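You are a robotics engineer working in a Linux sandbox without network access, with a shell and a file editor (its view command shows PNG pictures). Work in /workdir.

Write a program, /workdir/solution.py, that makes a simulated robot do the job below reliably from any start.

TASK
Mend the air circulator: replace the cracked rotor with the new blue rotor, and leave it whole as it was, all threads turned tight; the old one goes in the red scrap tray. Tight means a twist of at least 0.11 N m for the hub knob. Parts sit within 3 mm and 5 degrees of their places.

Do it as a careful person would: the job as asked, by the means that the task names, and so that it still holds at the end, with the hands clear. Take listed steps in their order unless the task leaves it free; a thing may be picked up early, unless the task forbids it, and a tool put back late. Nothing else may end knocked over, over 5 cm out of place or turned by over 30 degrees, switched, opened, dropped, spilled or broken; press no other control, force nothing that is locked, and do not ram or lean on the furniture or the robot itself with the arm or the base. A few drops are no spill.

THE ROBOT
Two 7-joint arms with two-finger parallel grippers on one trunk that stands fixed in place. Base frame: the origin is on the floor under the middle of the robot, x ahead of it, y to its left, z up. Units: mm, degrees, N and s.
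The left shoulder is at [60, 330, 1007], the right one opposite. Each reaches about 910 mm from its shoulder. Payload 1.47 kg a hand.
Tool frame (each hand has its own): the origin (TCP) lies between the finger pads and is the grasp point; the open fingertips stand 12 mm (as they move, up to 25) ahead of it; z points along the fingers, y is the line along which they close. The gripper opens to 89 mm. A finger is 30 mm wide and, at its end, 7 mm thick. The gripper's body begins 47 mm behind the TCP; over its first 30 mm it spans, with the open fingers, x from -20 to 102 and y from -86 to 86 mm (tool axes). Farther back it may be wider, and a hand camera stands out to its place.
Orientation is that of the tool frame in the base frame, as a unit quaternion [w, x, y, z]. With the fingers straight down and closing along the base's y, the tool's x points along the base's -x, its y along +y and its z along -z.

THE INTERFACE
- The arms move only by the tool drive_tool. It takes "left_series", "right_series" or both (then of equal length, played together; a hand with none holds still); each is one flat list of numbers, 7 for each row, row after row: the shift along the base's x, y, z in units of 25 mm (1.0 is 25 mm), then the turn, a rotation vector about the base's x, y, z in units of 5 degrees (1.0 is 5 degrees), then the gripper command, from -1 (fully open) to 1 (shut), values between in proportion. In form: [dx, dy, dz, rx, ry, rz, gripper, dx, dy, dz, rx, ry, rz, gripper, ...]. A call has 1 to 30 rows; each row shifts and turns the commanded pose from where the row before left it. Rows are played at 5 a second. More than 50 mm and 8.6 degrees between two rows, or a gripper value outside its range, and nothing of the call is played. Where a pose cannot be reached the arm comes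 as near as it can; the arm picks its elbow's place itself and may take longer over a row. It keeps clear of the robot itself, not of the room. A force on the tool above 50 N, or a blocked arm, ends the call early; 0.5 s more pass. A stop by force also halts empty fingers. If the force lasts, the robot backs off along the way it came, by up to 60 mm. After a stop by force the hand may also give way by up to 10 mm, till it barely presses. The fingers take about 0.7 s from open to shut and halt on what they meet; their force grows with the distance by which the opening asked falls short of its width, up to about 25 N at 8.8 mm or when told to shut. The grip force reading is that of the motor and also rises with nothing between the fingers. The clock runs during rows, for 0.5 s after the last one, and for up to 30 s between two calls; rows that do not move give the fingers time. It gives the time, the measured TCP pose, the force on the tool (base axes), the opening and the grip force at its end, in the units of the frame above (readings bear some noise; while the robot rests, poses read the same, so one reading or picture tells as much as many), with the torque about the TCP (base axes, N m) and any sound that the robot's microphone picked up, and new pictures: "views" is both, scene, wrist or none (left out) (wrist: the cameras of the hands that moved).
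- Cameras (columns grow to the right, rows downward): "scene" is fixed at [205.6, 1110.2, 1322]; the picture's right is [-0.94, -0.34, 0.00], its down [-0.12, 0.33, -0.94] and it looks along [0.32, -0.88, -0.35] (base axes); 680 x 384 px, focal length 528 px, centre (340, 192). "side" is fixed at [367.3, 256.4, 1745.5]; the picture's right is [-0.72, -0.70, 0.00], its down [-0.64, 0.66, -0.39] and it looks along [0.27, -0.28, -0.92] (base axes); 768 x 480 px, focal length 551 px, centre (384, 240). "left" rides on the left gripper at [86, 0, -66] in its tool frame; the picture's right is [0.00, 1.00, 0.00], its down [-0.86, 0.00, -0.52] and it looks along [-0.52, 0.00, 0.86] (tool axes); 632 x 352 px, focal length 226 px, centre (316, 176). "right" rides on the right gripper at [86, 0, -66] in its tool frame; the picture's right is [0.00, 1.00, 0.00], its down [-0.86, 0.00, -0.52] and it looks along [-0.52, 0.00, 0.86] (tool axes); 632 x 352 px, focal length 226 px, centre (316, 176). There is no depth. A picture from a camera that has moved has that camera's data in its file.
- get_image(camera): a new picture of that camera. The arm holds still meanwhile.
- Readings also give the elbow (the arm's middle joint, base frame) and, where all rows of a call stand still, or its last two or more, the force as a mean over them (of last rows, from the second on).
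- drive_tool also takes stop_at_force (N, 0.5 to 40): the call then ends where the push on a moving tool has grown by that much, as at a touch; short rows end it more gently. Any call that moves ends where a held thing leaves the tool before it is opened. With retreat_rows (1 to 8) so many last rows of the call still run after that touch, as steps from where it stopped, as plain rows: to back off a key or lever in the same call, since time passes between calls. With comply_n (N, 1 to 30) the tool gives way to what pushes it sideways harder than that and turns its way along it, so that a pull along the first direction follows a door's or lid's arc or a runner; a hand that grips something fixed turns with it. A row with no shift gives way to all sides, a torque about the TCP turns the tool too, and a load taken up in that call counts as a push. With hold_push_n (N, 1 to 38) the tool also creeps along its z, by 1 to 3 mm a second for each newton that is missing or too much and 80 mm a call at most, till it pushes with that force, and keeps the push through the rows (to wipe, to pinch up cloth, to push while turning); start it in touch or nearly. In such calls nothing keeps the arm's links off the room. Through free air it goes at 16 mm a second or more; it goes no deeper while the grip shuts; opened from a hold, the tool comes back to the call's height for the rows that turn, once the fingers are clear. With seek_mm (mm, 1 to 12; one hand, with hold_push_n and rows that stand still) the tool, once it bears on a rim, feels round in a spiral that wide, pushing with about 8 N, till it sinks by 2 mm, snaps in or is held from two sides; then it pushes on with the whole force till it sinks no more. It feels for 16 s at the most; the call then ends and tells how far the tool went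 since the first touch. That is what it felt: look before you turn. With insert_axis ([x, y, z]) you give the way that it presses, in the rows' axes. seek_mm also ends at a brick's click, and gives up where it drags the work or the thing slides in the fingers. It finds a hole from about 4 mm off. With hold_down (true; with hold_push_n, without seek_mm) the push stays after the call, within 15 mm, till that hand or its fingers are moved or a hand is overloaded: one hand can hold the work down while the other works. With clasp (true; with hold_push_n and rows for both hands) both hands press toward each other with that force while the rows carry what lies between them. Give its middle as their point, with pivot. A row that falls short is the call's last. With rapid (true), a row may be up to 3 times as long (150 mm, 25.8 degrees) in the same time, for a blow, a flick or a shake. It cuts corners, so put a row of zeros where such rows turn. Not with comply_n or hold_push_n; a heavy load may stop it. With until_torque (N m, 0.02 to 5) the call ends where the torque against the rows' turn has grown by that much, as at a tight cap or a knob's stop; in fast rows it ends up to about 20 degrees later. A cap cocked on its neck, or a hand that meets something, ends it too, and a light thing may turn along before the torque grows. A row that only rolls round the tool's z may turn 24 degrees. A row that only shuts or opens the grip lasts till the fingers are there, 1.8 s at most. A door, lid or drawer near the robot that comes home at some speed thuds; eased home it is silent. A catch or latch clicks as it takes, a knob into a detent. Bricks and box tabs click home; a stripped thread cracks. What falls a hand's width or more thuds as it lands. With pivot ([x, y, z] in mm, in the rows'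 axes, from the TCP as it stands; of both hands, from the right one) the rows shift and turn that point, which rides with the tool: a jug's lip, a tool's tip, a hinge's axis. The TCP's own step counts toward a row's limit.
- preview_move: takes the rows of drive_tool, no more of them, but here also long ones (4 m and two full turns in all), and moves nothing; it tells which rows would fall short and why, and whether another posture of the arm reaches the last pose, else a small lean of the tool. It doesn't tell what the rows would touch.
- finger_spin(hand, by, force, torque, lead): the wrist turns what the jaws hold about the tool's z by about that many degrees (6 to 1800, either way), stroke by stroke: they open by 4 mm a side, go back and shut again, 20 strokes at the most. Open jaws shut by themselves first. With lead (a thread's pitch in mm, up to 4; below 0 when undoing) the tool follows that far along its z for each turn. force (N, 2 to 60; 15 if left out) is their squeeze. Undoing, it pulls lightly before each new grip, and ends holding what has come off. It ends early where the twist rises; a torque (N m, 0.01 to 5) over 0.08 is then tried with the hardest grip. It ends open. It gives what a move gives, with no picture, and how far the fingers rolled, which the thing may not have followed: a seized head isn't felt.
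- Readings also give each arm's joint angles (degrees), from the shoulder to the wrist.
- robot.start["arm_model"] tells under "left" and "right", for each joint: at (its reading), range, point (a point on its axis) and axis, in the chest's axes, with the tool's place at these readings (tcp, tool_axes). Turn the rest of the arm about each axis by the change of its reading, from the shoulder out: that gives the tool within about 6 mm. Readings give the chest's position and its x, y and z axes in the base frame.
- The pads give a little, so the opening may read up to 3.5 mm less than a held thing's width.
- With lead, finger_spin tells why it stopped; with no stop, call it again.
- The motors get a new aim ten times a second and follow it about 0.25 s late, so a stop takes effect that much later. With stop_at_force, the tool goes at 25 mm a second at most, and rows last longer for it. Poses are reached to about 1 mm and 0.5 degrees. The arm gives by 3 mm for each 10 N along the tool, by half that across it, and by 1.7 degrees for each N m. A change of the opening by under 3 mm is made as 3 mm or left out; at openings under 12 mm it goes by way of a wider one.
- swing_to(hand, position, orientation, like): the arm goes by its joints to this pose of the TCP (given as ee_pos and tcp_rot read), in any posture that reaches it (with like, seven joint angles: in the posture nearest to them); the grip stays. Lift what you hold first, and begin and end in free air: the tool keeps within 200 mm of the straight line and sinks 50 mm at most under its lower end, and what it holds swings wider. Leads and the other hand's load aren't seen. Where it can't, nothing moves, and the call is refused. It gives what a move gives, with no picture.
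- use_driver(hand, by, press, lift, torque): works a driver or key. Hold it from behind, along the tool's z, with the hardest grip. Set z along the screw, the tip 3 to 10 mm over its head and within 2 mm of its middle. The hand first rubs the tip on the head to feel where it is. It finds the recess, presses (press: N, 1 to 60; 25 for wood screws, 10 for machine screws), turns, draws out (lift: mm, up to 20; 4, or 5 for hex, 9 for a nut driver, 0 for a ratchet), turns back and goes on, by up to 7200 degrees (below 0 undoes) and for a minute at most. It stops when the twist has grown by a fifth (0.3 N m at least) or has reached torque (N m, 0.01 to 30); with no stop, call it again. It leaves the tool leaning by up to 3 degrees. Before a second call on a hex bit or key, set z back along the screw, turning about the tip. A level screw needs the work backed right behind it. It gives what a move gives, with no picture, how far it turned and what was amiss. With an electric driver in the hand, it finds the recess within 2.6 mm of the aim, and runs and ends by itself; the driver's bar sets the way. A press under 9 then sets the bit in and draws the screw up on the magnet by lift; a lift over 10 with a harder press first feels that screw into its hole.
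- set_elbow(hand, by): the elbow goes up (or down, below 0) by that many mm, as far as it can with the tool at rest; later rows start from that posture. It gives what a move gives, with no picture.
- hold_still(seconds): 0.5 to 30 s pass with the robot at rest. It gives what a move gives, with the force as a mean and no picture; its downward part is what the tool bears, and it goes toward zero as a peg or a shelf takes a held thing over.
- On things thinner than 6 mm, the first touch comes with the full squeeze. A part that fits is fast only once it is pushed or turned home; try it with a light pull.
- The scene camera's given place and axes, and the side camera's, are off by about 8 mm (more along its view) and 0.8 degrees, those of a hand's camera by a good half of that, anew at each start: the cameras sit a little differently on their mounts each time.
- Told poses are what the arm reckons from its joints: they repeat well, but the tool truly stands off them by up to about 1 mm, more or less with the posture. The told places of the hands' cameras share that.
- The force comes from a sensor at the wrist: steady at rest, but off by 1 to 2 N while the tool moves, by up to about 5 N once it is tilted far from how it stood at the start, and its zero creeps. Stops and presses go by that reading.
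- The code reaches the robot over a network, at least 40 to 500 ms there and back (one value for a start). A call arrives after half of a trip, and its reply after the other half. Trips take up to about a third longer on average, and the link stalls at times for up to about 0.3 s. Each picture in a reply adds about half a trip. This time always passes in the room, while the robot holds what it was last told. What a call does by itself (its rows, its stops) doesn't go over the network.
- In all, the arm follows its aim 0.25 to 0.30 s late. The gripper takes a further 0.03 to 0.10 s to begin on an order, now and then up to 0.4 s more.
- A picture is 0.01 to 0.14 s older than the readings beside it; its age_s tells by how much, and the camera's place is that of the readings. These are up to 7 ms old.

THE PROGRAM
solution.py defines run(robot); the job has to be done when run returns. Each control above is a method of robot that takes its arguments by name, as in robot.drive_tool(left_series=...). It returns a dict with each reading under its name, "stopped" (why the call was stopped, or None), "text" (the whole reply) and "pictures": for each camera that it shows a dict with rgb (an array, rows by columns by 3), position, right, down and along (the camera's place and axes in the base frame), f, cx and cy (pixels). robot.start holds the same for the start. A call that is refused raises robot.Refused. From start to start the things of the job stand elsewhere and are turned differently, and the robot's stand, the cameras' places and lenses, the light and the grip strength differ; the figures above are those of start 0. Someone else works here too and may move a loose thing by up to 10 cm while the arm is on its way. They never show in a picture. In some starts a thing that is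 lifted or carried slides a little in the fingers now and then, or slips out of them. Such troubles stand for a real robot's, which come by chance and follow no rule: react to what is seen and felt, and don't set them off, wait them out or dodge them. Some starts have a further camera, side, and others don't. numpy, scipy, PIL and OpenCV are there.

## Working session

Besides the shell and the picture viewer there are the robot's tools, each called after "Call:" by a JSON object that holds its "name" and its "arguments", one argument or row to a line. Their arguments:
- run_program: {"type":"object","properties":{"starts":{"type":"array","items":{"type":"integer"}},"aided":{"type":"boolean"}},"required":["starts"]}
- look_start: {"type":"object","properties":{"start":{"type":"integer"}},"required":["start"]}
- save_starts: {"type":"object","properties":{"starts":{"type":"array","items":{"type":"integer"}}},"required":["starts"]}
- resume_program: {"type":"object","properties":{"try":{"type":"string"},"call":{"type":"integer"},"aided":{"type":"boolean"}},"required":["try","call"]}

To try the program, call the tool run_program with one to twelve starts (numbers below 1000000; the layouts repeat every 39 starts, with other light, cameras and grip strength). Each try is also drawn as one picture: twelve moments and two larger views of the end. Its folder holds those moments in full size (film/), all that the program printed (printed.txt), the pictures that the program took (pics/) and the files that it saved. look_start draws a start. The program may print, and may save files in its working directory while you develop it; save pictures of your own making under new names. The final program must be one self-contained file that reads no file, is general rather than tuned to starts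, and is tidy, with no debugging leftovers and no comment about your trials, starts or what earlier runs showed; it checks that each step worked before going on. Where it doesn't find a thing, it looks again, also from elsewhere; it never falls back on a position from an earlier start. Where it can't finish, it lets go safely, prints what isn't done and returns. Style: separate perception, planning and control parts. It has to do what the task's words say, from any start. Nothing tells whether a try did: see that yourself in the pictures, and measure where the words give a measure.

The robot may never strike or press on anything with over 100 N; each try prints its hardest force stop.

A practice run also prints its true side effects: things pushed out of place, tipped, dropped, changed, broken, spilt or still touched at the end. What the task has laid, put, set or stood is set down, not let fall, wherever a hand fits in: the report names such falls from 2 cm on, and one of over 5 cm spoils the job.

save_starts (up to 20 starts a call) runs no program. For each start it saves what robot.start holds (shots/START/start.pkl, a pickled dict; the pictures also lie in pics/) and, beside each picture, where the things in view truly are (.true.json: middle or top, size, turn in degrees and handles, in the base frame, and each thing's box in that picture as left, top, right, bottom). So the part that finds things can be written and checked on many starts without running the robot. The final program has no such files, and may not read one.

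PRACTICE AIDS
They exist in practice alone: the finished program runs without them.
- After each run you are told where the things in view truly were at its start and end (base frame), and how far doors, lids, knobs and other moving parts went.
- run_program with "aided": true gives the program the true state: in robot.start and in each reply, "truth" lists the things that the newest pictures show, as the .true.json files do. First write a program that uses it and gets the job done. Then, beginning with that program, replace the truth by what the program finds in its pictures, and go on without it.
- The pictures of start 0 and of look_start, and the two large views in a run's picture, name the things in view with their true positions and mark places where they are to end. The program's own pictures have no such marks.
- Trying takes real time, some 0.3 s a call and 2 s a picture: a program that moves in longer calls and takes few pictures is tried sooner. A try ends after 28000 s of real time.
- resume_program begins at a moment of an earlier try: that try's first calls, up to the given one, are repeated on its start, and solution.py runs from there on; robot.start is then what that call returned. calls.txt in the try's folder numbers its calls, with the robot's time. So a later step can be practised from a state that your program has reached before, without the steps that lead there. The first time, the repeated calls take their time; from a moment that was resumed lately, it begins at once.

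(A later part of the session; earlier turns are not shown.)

```bash
cd /workdir; ls dev dev/src; wc -l dev/src/*; cat dev/src/a_base.py dev/src/b_see.py
```

```text
dev:
T.pkl
a.png
b.png
ba.py
ba2.py
ba22.pkl
ba22l.pkl
build.sh
cal0r.npy
cal22.pkl
collect.py
crop.py
data.py
dbg.py
ed.py
exp1.py
exp2.py
exp3.py
geo.py
kin.py
lay.py
lib0.py
lib1.py
m1.png
m2.png
mock.py
mock.txt
mont.py
ov.py
sh.py
snapm.py
src
summ.py
summ2.py
t1.py
t10.py
t11.py
t12.py
t13.py
t14.py
t2.py
t3.py
t4.py
t5.py
t6.py
t7.py
t8.py
t9.py
tp.py
tp2.py

dev/src:
a_base.py
b_see.py
c_plan.py
d_ctrl.py
e_skill.py
f_job.py
  211 dev/src/a_base.py
  416 dev/src/b_see.py
  483 dev/src/c_plan.py
  160 dev/src/d_ctrl.py
  345 dev/src/e_skill.py
  358 dev/src/f_job.py
 1973 total
"""Mend the air circulator: swap its cracked rotor for the new blue one.

The pegs are parked in the wooden sockets, guard and knob on the job board. The
cracked rotor goes to the scrap tray, and everything is put together again.
All places come from the pictures of the hand cameras.

Parts of this file: dimensions, geometry, perception, planning, control, the job.
Units are mm, degrees, N and s; places are in the robot's base frame.
"""
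import itertools
from collections import namedtuple

import cv2
import numpy as np
from scipy import ndimage
from scipy.optimize import least_squares, linear_sum_assignment
from scipy.spatial import cKDTree
from scipy.spatial.transform import Rotation

# ======================================================================================
# Dimensions of the parts. Heights on the circulator count from the top of the board.
# ======================================================================================

BOARD_HALF = (165.0, 430.0)
TRAY_HALF, TRAY_FLOOR, TRAY_HEIGHT = 90.0, 4.0, 32.0
SOCKET_RADIUS, SOCKET_HEIGHT, SOCKET_SPACING = 11.0, 15.0, 50.0
PEG_RADIUS, PEG_HEAD, PEG_SHANK, SHANK_RADIUS, PEG_CATCH = 9.3, 18.0, 14.5, 2.6, 4.0
KNOB_RADIUS, KNOB_HEIGHT, THREAD_PITCH, THREAD_LENGTH = 13.5, 22.0, 1.5, 8.0
HUB_RADIUS, HUB_HEIGHT, BORE_RADIUS, ROTOR_RADIUS = 21.0, 30.0, 4.1, 72.0
RIM_RADIUS, RIM_HEIGHT = 90.0, 5.5
LUG_CIRCLE, LUG_RADIUS = 104.0, 12.0
BOSS_RADIUS, BOSS_FOOT, GUARD_HEIGHT = 22.9, 40.8, 55.8
ROTOR_SEAT, GUARD_SEAT, PEG_SEAT, KNOB_SEAT, SHAFT_TOP = 90.0, 108.0, 113.5, 120.0, 131.0

# How a part is held: its width between the pads, the opening to come with, and how high
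# over its foot the fingertips go. `period` is the turn after which it looks the same.
Part = namedtuple("Part", "radius height width opening tips period")
PARTS = {"guard": Part(LUG_CIRCLE + LUG_RADIUS, GUARD_HEIGHT, 46.0, 62.0, 45.0, 120),
         "rotor": Part(ROTOR_RADIUS, HUB_HEIGHT, 41.5, 58.0, 21.0, 90),
         "knob": Part(KNOB_RADIUS, KNOB_HEIGHT, 27.3, 44.0, 5.0, None),
         "peg": Part(PEG_RADIUS, PEG_HEAD, 18.9, 31.0, 4.5, None)}
PEGS = ("first peg", "second peg", "third peg")


def kind_of(name):
    return name.split()[-1]


class Trouble(Exception):
    """A step did not work out; it may be tried again."""


class Slipped(Trouble):
    """The held thing has left the fingers."""


# ======================================================================================
# Geometry
# ======================================================================================

ORIGIN, UP = np.zeros(3), np.array([0.0, 0.0, 1.0])


def vec(*numbers):
    return np.array(numbers, float)


def norm(v):
    return np.linalg.norm(v, axis=-1)


def bearing(angle):
    """The level unit vector at this angle from the base's x."""
    return vec(np.cos(np.radians(angle)), np.sin(np.radians(angle)), 0.0)


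def angle_of(v):
    return float(np.degrees(np.arctan2(v[1], v[0])))


def wrap(angle, about=0.0, period=360.0):
    return about + (angle - about + period / 2) % period - period / 2


def rotation(vector):
    return Rotation.from_rotvec(np.radians(vector)).as_matrix()


def rotation_vector(matrix):
    return np.degrees(Rotation.from_matrix(matrix).as_rotvec())


def turned(angle):
    return rotation(angle * UP)


def ring(centre, radius, count):
    a = np.arange(count) * 2 * np.pi / count
    return centre + radius * np.stack([np.cos(a), np.sin(a), 0 * a], axis=1)


class Frame(namedtuple("Frame", "p axes")):
    """A place with its axes. That of a part lies in the middle of its foot, z up."""

    @property
    def yaw(self):
        return angle_of(self.axes[:2, 0] + self.axes[:2, 1] @ [[0, -1], [1, 0]])

    @property
    def tilt(self):
        return float(np.degrees(np.arccos(np.clip(self.axes[2, 2], -1, 1))))

    def point(self, local):
        return self.p + np.asarray(local, float) @ self.axes.T

    def local(self, point):
        return (np.asarray(point, float) - self.p) @ self.axes

    def carry(self, local):
        """The frame that stands at `local` in this one."""
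        return Frame(self.point(local.p), self.axes @ local.axes)

    def relate(self, other):
        """Where `other` stands in this frame."""
        return Frame(self.local(other.p), self.axes.T @ other.axes)

    def nudged(self, change, about=None):
        """Shifted by change[:3] and turned by change[3:], along and about the axes of the
        frame `about`, or else the base's axes at its own origin."""
        about = about or Frame(self.p, np.eye(3))
        return about.carry(Frame(change[:3], rotation(change[3:]))).carry(about.relate(self))


def upright(p, yaw=0.0):
    return Frame(np.asarray(p, float), turned(yaw))


class Pose(namedtuple("Pose", "p heading pitch")):
    """A tool pose with a level closing line. The camera stands out toward `heading`,
    and the fingers lean that way by `pitch`."""

    @classmethod
    def nearest(cls, frame):
        heading = angle_of(frame.axes[:, 1]) + 90
        z = frame.axes[:, 2]
        return cls(frame.p, heading, angle_of([-z[2], z @ bearing(heading)]))

    @property
    def axes(self):
        ahead, pitch = bearing(self.heading), np.radians(self.pitch)
        x = np.cos(pitch) * ahead + np.sin(pitch) * UP
        z = np.sin(pitch) * ahead - np.cos(pitch) * UP
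        return np.stack([x, vec(ahead[1], -ahead[0], 0), z], axis=1)

    @property
    def frame(self):
        return Frame(self.p, self.axes)

    def shifted(self, by):
        return self._replace(p=self.p + by)

    def raised(self, by):
        return self.shifted(by * UP)

    def at_height(self, z):
        return self.raised(z - self.p[2])

    def toward(self, other, share):
        return Pose(*(a + (b - a) * share for a, b in zip(self, other)))


def lying(name, point, heading):
    """The frame of a part that lies on the board at `point`, its foot toward `heading`."""
    return Frame(point + PARTS[kind_of(name)].radius * UP, Pose(point, heading, 90.0).axes * [1, -1, -1])


def foot_heading(frame):
    return angle_of(-frame.axes[:, 2])


LUGS = [LUG_CIRCLE * bearing(120 * k) for k in range(3)]
OPEN, CAMERA_AT, CAMERA_LEAN = 89.0, vec(86, 0, -66), 31.0
CORNERS = np.array(list(itertools.product((False, True), repeat=3)))


def fingertip(opening):
    """How far the fingertips stand ahead of the TCP."""
    return float(np.sqrt(55.0 ** 2 - (opening / 2 - 9.0) ** 2) - 30.0)


def hand_boxes(opening):
    """The hand as boxes in tool axes: low corners, high corners, and the gap each wants.
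    The fingers and their links come first."""
    half, tip = opening / 2, fingertip(opening)
    boxes = []
    for wide, outer, back, front, gap in ((15, half + 7, tip - 8, tip, 1.2),
                                          (15, half + 14, tip - 42, tip - 8, 1.2),
                                          (13, half + 22, -47, tip - 42, 4),
                                          (13, half + 36, -47, tip - 51, 4),
                                          (8, 53 + 0.84 * half, -80, tip - 62, 5)):
        boxes.append((-wide, half, back, wide, outer, front, gap))
        boxes.append((-wide, -outer, back, wide, -half, front, gap))
    boxes += [(-23, -52, -80, 31, 52, -47, 7), (-37, -52, -300, 37, 52, -80, 8),
              (-56, -19, -122, -30, 19, -77, 7), (37, -10, -130, 80, 10, -85, 8),
              (75, -22, -100, 103, 22, -62, 8), (75, -22, -100, 112, 22, -76, 8)]
    boxes = np.array(boxes, float)
    return boxes[:, :3], boxes[:, 3:6], boxes[:, 6]


def box_corners(low, high):
    return np.where(CORNERS, high[:, None], low[:, None])


# ======================================================================================
# Perception: pictures and colours
# ======================================================================================

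BOARD_TINT = vec(0.19, 0.16)   # log(G / R) and log(B / G) of the board in white light


def ramp(value, zero, one):
    return np.clip((value - zero) / (one - zero), 0, 1)


# How much a pixel is of each colour, from log(G / R), log(B / G) and the log of its
# brightness against the board.
COLOURS = {
    "board": lambda a, b, v: ramp(b, -0.12, 0.04) * ramp(a, 0.55, 0.4) * ramp(a, -0.3, -0.1),
    "teal": lambda a, b, v: ramp(a, 0.15, 0.42) * ramp(b, 0.13, 0.03),
    "blue": lambda a, b, v: np.maximum(ramp(a, 0.28, 0.48) * ramp(b, 0.04, 0.12) * ramp(v, -0.1, 0.2),
                                       ramp(v, 0.5, 0.8) * ramp(b, 0.0, 0.05)),
    "tan": lambda a, b, v: ramp(b, -0.12, -0.3) * ramp(a, -0.3, -0.2),
    "wood": lambda a, b, v: ramp(b, -0.1, -0.3) * ramp(a, -0.7, -0.55),
    "red": lambda a, b, v: ramp(a, -0.35, -0.6) * ramp(b, -0.35, -0.25),
    "white": lambda a, b, v: ramp(v, 0.25, 0.65) * ramp(abs(b + 0.05), 0.25, 0.15)
    * ramp(abs(a), 0.3, 0.18),
    "black": lambda a, b, v: ramp(v + a + b, 0.05, -0.35) * ramp(b, -0.4, -0.25),
    "shiny black": lambda a, b, v: np.maximum(
        COLOURS["black"](a, b, v), ramp(abs(a + b - 0.04), 0.2, 0.1) * ramp(v, 0.55, 0.3)),
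    "shiny teal": lambda a, b, v: np.maximum(
        COLOURS["teal"](a, b, v), ramp(a - b, 0.06, 0.14) * ramp(a, 0.05, 0.12)),
}


class Camera:
    """What is known about a hand camera: how it sits on its mount, and its colour cast."""

    def __init__(self):
        self.mount = np.zeros(6)
        self.cast = np.zeros(2)
        self.calibrated = False


class View:
    """A picture of a hand camera."""

    def __init__(self, picture, camera, tool, opening):
        self.camera, self.tool = camera, tool
        self.rgb = cv2.GaussianBlur(picture["rgb"].astype(np.float32), (0, 0), 0.6)
        self.logs = np.log(self.rgb + 2)
        axes = np.array([picture[name] for name in ("right", "down", "along")]).T
        self.told = Frame(np.array(picture["position"], float),
                          Rotation.from_matrix(axes).as_matrix())
        self.focal, self.centre = picture["f"], vec(picture["cx"], picture["cy"]) - 0.5
        self.maps = {}
        self.clear = np.ones(self.rgb.shape[:2], np.float32)
        self.clear[:3] = self.clear[-20:] = self.clear[:, :3] = self.clear[:, -3:] = 0
        for corners in box_corners(*hand_boxes(opening)[:2])[:10]:
            self.cover(tool.point(corners))

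    def cover(self, points):
        """Leave out the part of the picture that a thing with these points hides."""
        hull = cv2.convexHull(self.project(points).astype(np.float32))
        hull = np.clip(hull, -2000, 2000).astype(np.int32)
        cv2.fillConvexPoly(self.clear, hull, 0)
        cv2.polylines(self.clear, [hull], True, 0, 5)

    def eye(self, mount=None):
        mount = self.camera.mount if mount is None else mount
        return self.told.carry(Frame(mount[:3], rotation(mount[3:])))

    def project(self, points, mount=None):
        local = self.eye(mount).local(points)
        return self.centre + self.focal * local[..., :2] / np.maximum(local[..., 2:], 1.0)

    def hit(self, pixel, height):
        """The point at this height that is seen at this pixel."""
        eye = self.eye()
        ray = eye.axes @ np.append((pixel - self.centre) / self.focal, 1)
        return eye.p + ray * (height - eye.p[2]) / ray[2]

    def tints(self):
        return np.diff(self.logs, axis=2) - self.camera.cast.astype(np.float32)

    def colour(self, name):
        if "logs" not in self.maps:
            tints, green = self.tints(), self.logs[..., 1]
            board = green[(norm(tints - BOARD_TINT) < 0.13) & (self.clear > 0)]
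            usual = np.log(78.0)
            level = np.clip(np.median(board), usual - 0.5, usual + 0.5) if board.size > 3000 else usual
            self.maps["logs"] = tints[..., 0], tints[..., 1], green - level
        if name not in self.maps:
            self.maps[name] = COLOURS[name](*self.maps["logs"]).astype(np.float32)
        return self.maps[name]

    def balance(self, board):
        """Take the camera's colour cast from how the board looks in this picture."""
        grid = np.mgrid[-150:151:15, -420:421:15, 0:1].reshape(3, -1).T
        pixels = self.project(board.point(grid))[None]
        tints = sample(np.diff(self.logs, axis=2), pixels)[sample(self.clear, pixels) > 0.99]
        bluer = tints[tints.sum(axis=1) > np.percentile(tints.sum(axis=1), 25)]
        self.camera.cast = np.median(bluer, axis=0) - BOARD_TINT
        self.maps.clear()


def sample(image, pixels):
    """The image at a 2-D array of pixels; 0 outside of it."""
    pixels = np.clip(pixels, -9, 9999).astype(np.float32)
    return cv2.remap(image, pixels[..., 0], pixels[..., 1], cv2.INTER_LINEAR)


# ======================================================================================
# Perception: the outlines of things
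# ======================================================================================

# A convex piece of a thing. Its outline is an edge with `inside` on its inner side and,
# if given, `outside` on its outer side.
Piece = namedtuple("Piece", "points inside outside", defaults=(None,))
Edges = namedtuple("Edges", "view points normals pixels tried")


def round_piece(centre, profile, inside, outside=None):
    rings = [ring(centre + z * UP, r, 96 if r > 40 else 40) for r, z in profile]
    return Piece(np.vstack(rings), inside, outside)


def placed(pieces, frame):
    return [piece._replace(points=frame.point(piece.points)) for piece in pieces]


BLADE = np.array([(24.8, -12.6, 3.9), (38.4, -21.3, 4.2), (49.0, -25.0, 4.5), (60.6, -24.7, 5.0),
                  (68.0, -15.9, 6.7), (71.9, -3.4, 8.8), (71.8, 10.6, 10.9), (67.7, 26.1, 13.4),
                  (59.3, 38.9, 15.9), (46.3, 46.9, 18.0), (38.9, 38.7, 18.0), (22.6, 12.1, 19.1)])


def rotor_pieces(colour):
    return ([round_piece(ORIGIN, [(HUB_RADIUS, 0), (HUB_RADIUS, HUB_HEIGHT - 1.4)], colour),
             round_piece(ORIGIN, [(BORE_RADIUS, HUB_HEIGHT)], None, colour)]
            + [Piece(BLADE @ turned(90 * k).T, colour) for k in range(4)])


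PIECES = {
    "board": [Piece(np.array([(x * BOARD_HALF[0], y * BOARD_HALF[1], 0)
                              for x in (-1, 1) for y in (-1, 1)]), "board", "wood")],
    "tray": [Piece(box_corners(vec(-TRAY_HALF, -TRAY_HALF, 0)[None],
                               vec(TRAY_HALF, TRAY_HALF, TRAY_HEIGHT)[None])[0], "red")],
    "socket": [round_piece(ORIGIN, [(SOCKET_RADIUS, 0), (SOCKET_RADIUS, SOCKET_HEIGHT)], "wood")],
    "sockets": [round_piece(vec(0, SOCKET_SPACING * k, 0), [(SOCKET_RADIUS, 0), (SOCKET_RADIUS, SOCKET_HEIGHT)], "wood")
                for k in (-1, 0, 1)],
    "guard": [round_piece(ORIGIN, [(BOSS_RADIUS, BOSS_FOOT), (BOSS_RADIUS, GUARD_HEIGHT)], "teal"),
              round_piece(ORIGIN, [(RIM_RADIUS, 0), (RIM_RADIUS, RIM_HEIGHT)], "teal")]
    + [round_piece(lug, [(LUG_RADIUS, 0), (LUG_RADIUS, RIM_HEIGHT)], "teal") for lug in LUGS],
    "motor": [round_piece(ORIGIN, [(RIM_RADIUS, 102), (RIM_RADIUS, GUARD_SEAT)], "white")]
    + [round_piece(lug, [(LUG_RADIUS, 96), (LUG_RADIUS, GUARD_SEAT)], "white") for lug in LUGS],
    "peg": [round_piece(ORIGIN, [(PEG_RADIUS, -0.5), (PEG_RADIUS, PEG_HEAD - 0.2)], "shiny black"),
            round_piece(ORIGIN, [(SHANK_RADIUS, -PEG_SHANK), (SHANK_RADIUS, 0)], "black")],
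    "knob": [round_piece(ORIGIN, [(KNOB_RADIUS, 0), (KNOB_RADIUS, 18.5), (11, KNOB_HEIGHT)], "shiny teal")],
    "new rotor": rotor_pieces("blue"),
    "old rotor": rotor_pieces("tan"),
}


def pieces_of(name):
    return PIECES.get(name) or PIECES[kind_of(name)]


def fan_pieces(fitted):
    """What shows best of the circulator with these parts on it."""
    if "guard" not in fitted:
        return PIECES["motor"]
    return placed(PIECES["guard"], fitted["guard"]) + [
        piece for name in PEGS if name in fitted for piece in placed(PIECES["peg"][:1], fitted[name])]


def outline(view, piece, frame):
    """Points along a piece's outline: on the thing, in the picture, and the outward normals."""
    pixels = view.project(frame.point(piece.points))
    order = cv2.convexHull(np.clip(pixels, -1e4, 1e4).astype(np.float32), returnPoints=False)[:, 0]
    order = np.append(order, order[0])
    sides = np.diff(pixels[order], axis=0)
    way = np.append(0, np.cumsum(norm(sides)))
    along = np.linspace(0, way[-1], int(np.clip(way[-1] / 2.5, 16, 200)), endpoint=False)
    side = np.clip(np.searchsorted(way, along, "right") - 1, 0, len(sides) - 1)
    points = np.stack([np.interp(along, way, piece.points[order, k]) for k in range(3)], axis=1)
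    normals = sides[side] @ [[0, -1], [1, 0]] / (norm(sides[side])[:, None] + 1e-9)
    pixels = view.project(frame.point(points))
    seen = sample(view.clear, pixels[None])[0] > 0.99
    return points[seen], pixels[seen], normals[seen]


def edge_likeness(view, piece, inner, outer):
    """How well the colours at the inner and outer pixels suit this piece's edge."""
    if piece.inside is None:
        darker = sample(view.logs[..., 1], outer) - sample(view.logs[..., 1], inner)
        return sample(view.colour(piece.outside), outer) * ramp(darker, 0.15, 0.5)
    inside = view.colour(piece.inside)
    outside = (sample(view.colour(piece.outside), outer) if piece.outside
               else 1 - sample(inside, outer))
    return sample(inside, inner) * outside * sample(view.clear, outer)


def best_shift(view, pieces, frame, reach):
    """The shift in the picture, up to `reach` pixels, at which the outlines suit it best."""
    steps = np.arange(-reach, reach + 0.1, 1.0 if reach < 8 else 1.5)
    shifts = np.stack(np.meshgrid(steps, steps), axis=-1).reshape(-1, 1, 2)
    score = -0.001 * norm(shifts[:, 0])
    for piece in pieces:
        _, pixels, normals = outline(view, piece, frame)
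        if len(pixels):
            inner, outer = pixels - 1.5 * normals, pixels + 1.5 * normals
            likeness = edge_likeness(view, piece, inner + shifts, outer + shifts)
            score = score + likeness.sum(axis=1) / np.sqrt(len(pixels))
    return score.max(), shifts[score.argmax(), 0]


def find_edges(view, pieces, frame, span, shift=0.0):
    """Where the picture shows the outlines, within `span` pixels of where they should be."""
    steps = np.arange(-span - 2, span + 2.01, 0.25)
    found, tried = [(np.zeros((0, 3)), np.zeros((0, 2)), np.zeros((0, 2)))], 0
    for piece in pieces:
        points, pixels, normals = outline(view, piece, frame)
        if not len(points):
            continue
        across = (pixels + shift)[:, None] + steps[:, None] * normals[:, None]
        colours = sample(view.rgb, across)
        slope = norm(colours[:, 11:-5] - colours[:, 5:-11])
        likeness = edge_likeness(view, piece, across[:, 1:-15], across[:, 15:-1])
        peak = (slope[:, 1:-1] >= slope[:, :-2]) & (slope[:, 1:-1] > slope[:, 2:])
        strength = peak * slope[:, 1:-1] * likeness[:, 1:-1] * (likeness[:, 1:-1] > 0.2)
        rows, best = np.arange(len(points)), strength.argmax(axis=1) + 1
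        before, at, after = (slope[rows, best + k] for k in (-1, 0, 1))
        offset = steps[best + 8] + 0.125 * (before - after) / np.minimum(before - 2 * at + after, -1e-6)
        good = strength.max(axis=1) > 5
        found.append((points[good], normals[good], (pixels + shift + offset[:, None] * normals)[good]))
        tried += len(points)
    return Edges(view, *(np.vstack(part) for part in zip(*found)), tried)


def misfit(edges, frame, mount=None):
    """How many pixels each edge lies off the outline of a thing at `frame`."""
    off = edges.pixels - edges.view.project(frame.point(edges.points), mount)
    return (off * edges.normals).sum(axis=1)


def tamed(misses, scale):
    """Misfits as residuals in which stray edges count little."""
    return np.sign(misses) * scale * np.sqrt(np.log1p((misses / scale) ** 2)) / 0.6


# ======================================================================================
# Perception: fitting and finding things
# ======================================================================================

# `share` is the part of the visible outline that the picture bears out, `count` the
# number of such edge points.
Fit = namedtuple("Fit", "frame share count")
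RESTING = vec(20, 20, 0.6, 0.02, 0.02, 10)
NARROWING = ((3.5, 1.5), (2.0, 0.7), (1.5, 0.4))


def fit(view, pieces, guess, reach=4.0, spread=RESTING, about=None):
    """Fit a thing's outlines to a picture. It may be `reach` mm from the guess; `spread`
    tells how freely it shifts along and turns about each axis of `about`."""
    distance = norm(guess.point(pieces[0].points.mean(axis=0)) - view.eye().p)
    _, shift = best_shift(view, pieces, guess, min(reach * view.focal / distance, 24))
    change = np.zeros(6)
    for span, scale in NARROWING:
        edges = find_edges(view, pieces, guess.nudged(change, about), span, shift)
        change = least_squares(
            lambda c: np.append(tamed(misfit(edges, guess.nudged(c, about)), scale), c / spread),
            change, max_nfev=15).x
        shift = 0.0
    frame = guess.nudged(change, about)
    count = int((abs(misfit(edges, frame)) < 0.8).sum())
    return Fit(frame, count / max(edges.tried, 1), count)


def sound(found, share=0.33):
    """Whether the picture bears a fit out."""
    return found.share > share and found.count >= 10


def fit_any(view, pieces, guesses, reach):
    """Fit a thing that is near one of these guesses."""
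    distance = norm(guesses[0].point(pieces[0].points.mean(axis=0)) - view.eye().p)
    pixels = min(reach * view.focal / distance, 10)
    return fit(view, pieces, max(guesses, key=lambda g: best_shift(view, pieces, g, pixels)[0]), reach)


def fit_held(view, name, held):
    """Fit a part that sits in the hand about as `held` says."""
    pinch = view.tool.carry(Frame(vec(0, 0, 18), np.eye(3)))
    spread = vec(2, 0.4, 0.4, 0.3, 1.5, 5) if PARTS[kind_of(name)].period else vec(1, 0.2, 0.4, 0.02, 0.5, 0.02)
    return fit(view, pieces_of(name), view.tool.carry(held), 4, spread, pinch)


def plan_map(view, image, frame, half, step):
    """The image laid on the plane of `frame`, and the points of that plane."""
    grid = np.mgrid[-half[0]:half[0] + 1:step, -half[1]:half[1] + 1:step, 0:1]
    points = frame.point(np.moveaxis(grid[..., 0], 0, -1))
    pixels = view.project(points)
    return sample(image * view.clear, pixels), sample(view.clear, pixels), points


# For a rough search: colour, height, the radii between which it shows, and those of a
# ring that is free of it.
BLOBS = {
    "guard": ("teal", 52, (0, 19), (29, 37)),
    "motor": ("white", 106, (82, 89), (94, 101)),
    "knob": ("teal", 14, (0, 11), (21, 27)),
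    "new rotor": ("blue", 14, (0, 66), (78, 88)),
    "old rotor": ("tan", 14, (0, 66), (78, 88)),
    "peg": ("black", 9, (0, 8), (20, 26)),
    "socket": ("wood", 10, (0, 9), (17, 22)),
    "tray": ("red", 16, (0, 80), (135, 150)),
}


def blobs(view, kind, area, half, count=3):
    """The likeliest places of a thing that stands on the plane of `area`."""
    colour, height, inner, outer = BLOBS[kind]
    step = 2 if outer[1] < 110 else 4
    area = area._replace(p=area.p + height * UP)
    image, _, points = plan_map(view, view.colour(colour), area, np.add(half, outer[1]), step)
    radius = norm(np.moveaxis(np.mgrid[-outer[1]:outer[1] + 1:step, -outer[1]:outer[1] + 1:step], 0, -1))
    plus, minus = (((low <= radius) & (radius <= high)).astype(np.float32) for low, high in (inner, outer))
    score = cv2.filter2D(image, -1, plus / plus.sum() - minus / minus.sum())
    score[(abs(area.local(points)[..., :2]) > half).any(axis=-1)] = 0
    peaks = np.argwhere((score == ndimage.maximum_filter(score, 21)) & (score > 0.2))
    peaks = sorted(map(tuple, peaks), key=lambda peak: -score[peak])[:count]
    return [points[peak] - height * UP for peak in peaks]


def find_fan(view, fitted, board, yaw):
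    """The circulator anywhere on the board, its turn counted nearest to `yaw`."""
    kind, height = ("guard", GUARD_SEAT) if "guard" in fitted else ("motor", 0.0)
    return [fit_any(view, fan_pieces(fitted),
                    [upright(spot - height * UP, yaw + turn) for turn in range(-60, 60, 4)], 6)
            for spot in blobs(view, kind, board._replace(p=board.p + height * UP), BOARD_HALF)]


def find_loose(view, name, board, yaw):
    """A loose thing anywhere on the board, its turn counted nearest to `yaw`."""
    fits = []
    for spot in blobs(view, name if name in BLOBS else kind_of(name), board, np.add(BOARD_HALF, 20)):
        if name in PEGS:
            guesses = [lying(name, spot + 8 * bearing(turn), turn) for turn in range(0, 360, 15)]
        else:
            period = 90 if name == "tray" else PARTS[kind_of(name)].period or 1
            guesses = [upright(spot, yaw + turn) for turn in np.arange(-period / 2, period / 2, 5)]
        fits.append(fit_any(view, pieces_of(name), guesses, 6))
    return fits


def find_sockets(views, board):
    """The middle of the row of three peg sockets along the board's edge; or None."""
    spots = [fit(view, PIECES["socket"], upright(spot)) for view in views
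             for spot in blobs(view, "socket", board, np.subtract(BOARD_HALF, 14), 6)]
    spots = np.array([spot.frame.p for spot in spots if spot.share > 0.6]).reshape(-1, 3)
    step = SOCKET_SPACING * board.axes[:, 1]
    for middle in spots:
        if all(norm(spots - middle - k * step).min() < 8 for k in (-1, 1)):
            return upright(middle, board.yaw)
    return None


def find_board(views):
    """The job board, as the large blue oblong on the table; None if there is none."""
    step, best = 8, (0.0, None)
    grid = abs(np.moveaxis(np.mgrid[-200:201:step, -464:465:step], 0, -1)) - BOARD_HALF
    beyond = grid.max(axis=-1)
    plus, minus = ((low < beyond) & (beyond < high) for low, high in ((-45, -6), (6, 30)))
    for height, yaw in itertools.product(range(660, 841, 12), range(-12, 13, 3)):
        area = upright(vec(560, 0, height), yaw)
        maps = [plan_map(view, view.logs[..., 2] - view.logs[..., 0], area, (520, 760), step)
                for view in views]
        blue, seen = (sum(m[k] for m in maps) for k in (0, 1))
        means = []
        for band in (plus, minus):
            band = band.astype(np.float32) / band.sum()
            means.append(cv2.filter2D(blue, -1, band, borderType=cv2.BORDER_CONSTANT)
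                         / np.maximum(cv2.filter2D(seen, -1, band, borderType=cv2.BORDER_CONSTANT),
                                      0.6 * len(views)))
        score = means[0] - means[1]
        peak = np.unravel_index(score.argmax(), score.shape)
        if score[peak] > max(best[0], 0.3):
            best = score[peak], upright(maps[0][2][peak], yaw)
    return best[1]


def calibrate(camera, sightings, things, height_spread):
    """Adjust a camera's mount and the frames of resting things to several pictures.
    `things` are (pieces, frame) pairs, `sightings` (view, index of a thing) pairs.
    Gives the frames and, for each sighting, the share of its outline that fits."""
    views = list({id(view): view for view, _ in sightings}.values())
    spread = np.concatenate([[5, 5, 5, 0.6, 0.6, 0.6, height_spread], np.tile([20, 20, 10], len(things)),
                             np.full(3 * len(views), 0.25)])
    state = np.append(camera.mount, np.zeros(len(spread) - 6))

    def frame_in(state, view, index):
        x, y, yaw = state[7 + 3 * index:][:3]
        sway = 0 if view is None else state[7 + 3 * (len(things) + views.index(view)):][:3]
        return things[index][1].nudged(np.append(vec(x, y, state[6]) + sway, yaw * UP))

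    def misses(state):
        return [misfit(e, frame_in(state, *s), state[:6]) for e, s in zip(edges, sightings)]

    for reach, (span, scale) in zip((13, 4, 0, 0), NARROWING[:1] + NARROWING):
        edges = []
        for view, index in sightings:
            pieces, frame = things[index][0], frame_in(state, view, index)
            edges.append(find_edges(view, pieces, frame, span, best_shift(view, pieces, frame, reach)[1]))
        state = least_squares(lambda s: np.append(tamed(np.concatenate(misses(s)), scale), s / spread),
                              state, x_scale=spread, max_nfev=12).x
        camera.mount = state[:6]
    shares = [(abs(miss) < 0.8).sum() / max(e.tried, 1) for miss, e in zip(misses(state), edges)]
    return [frame_in(state, None, index) for index in range(len(things))], shares
```

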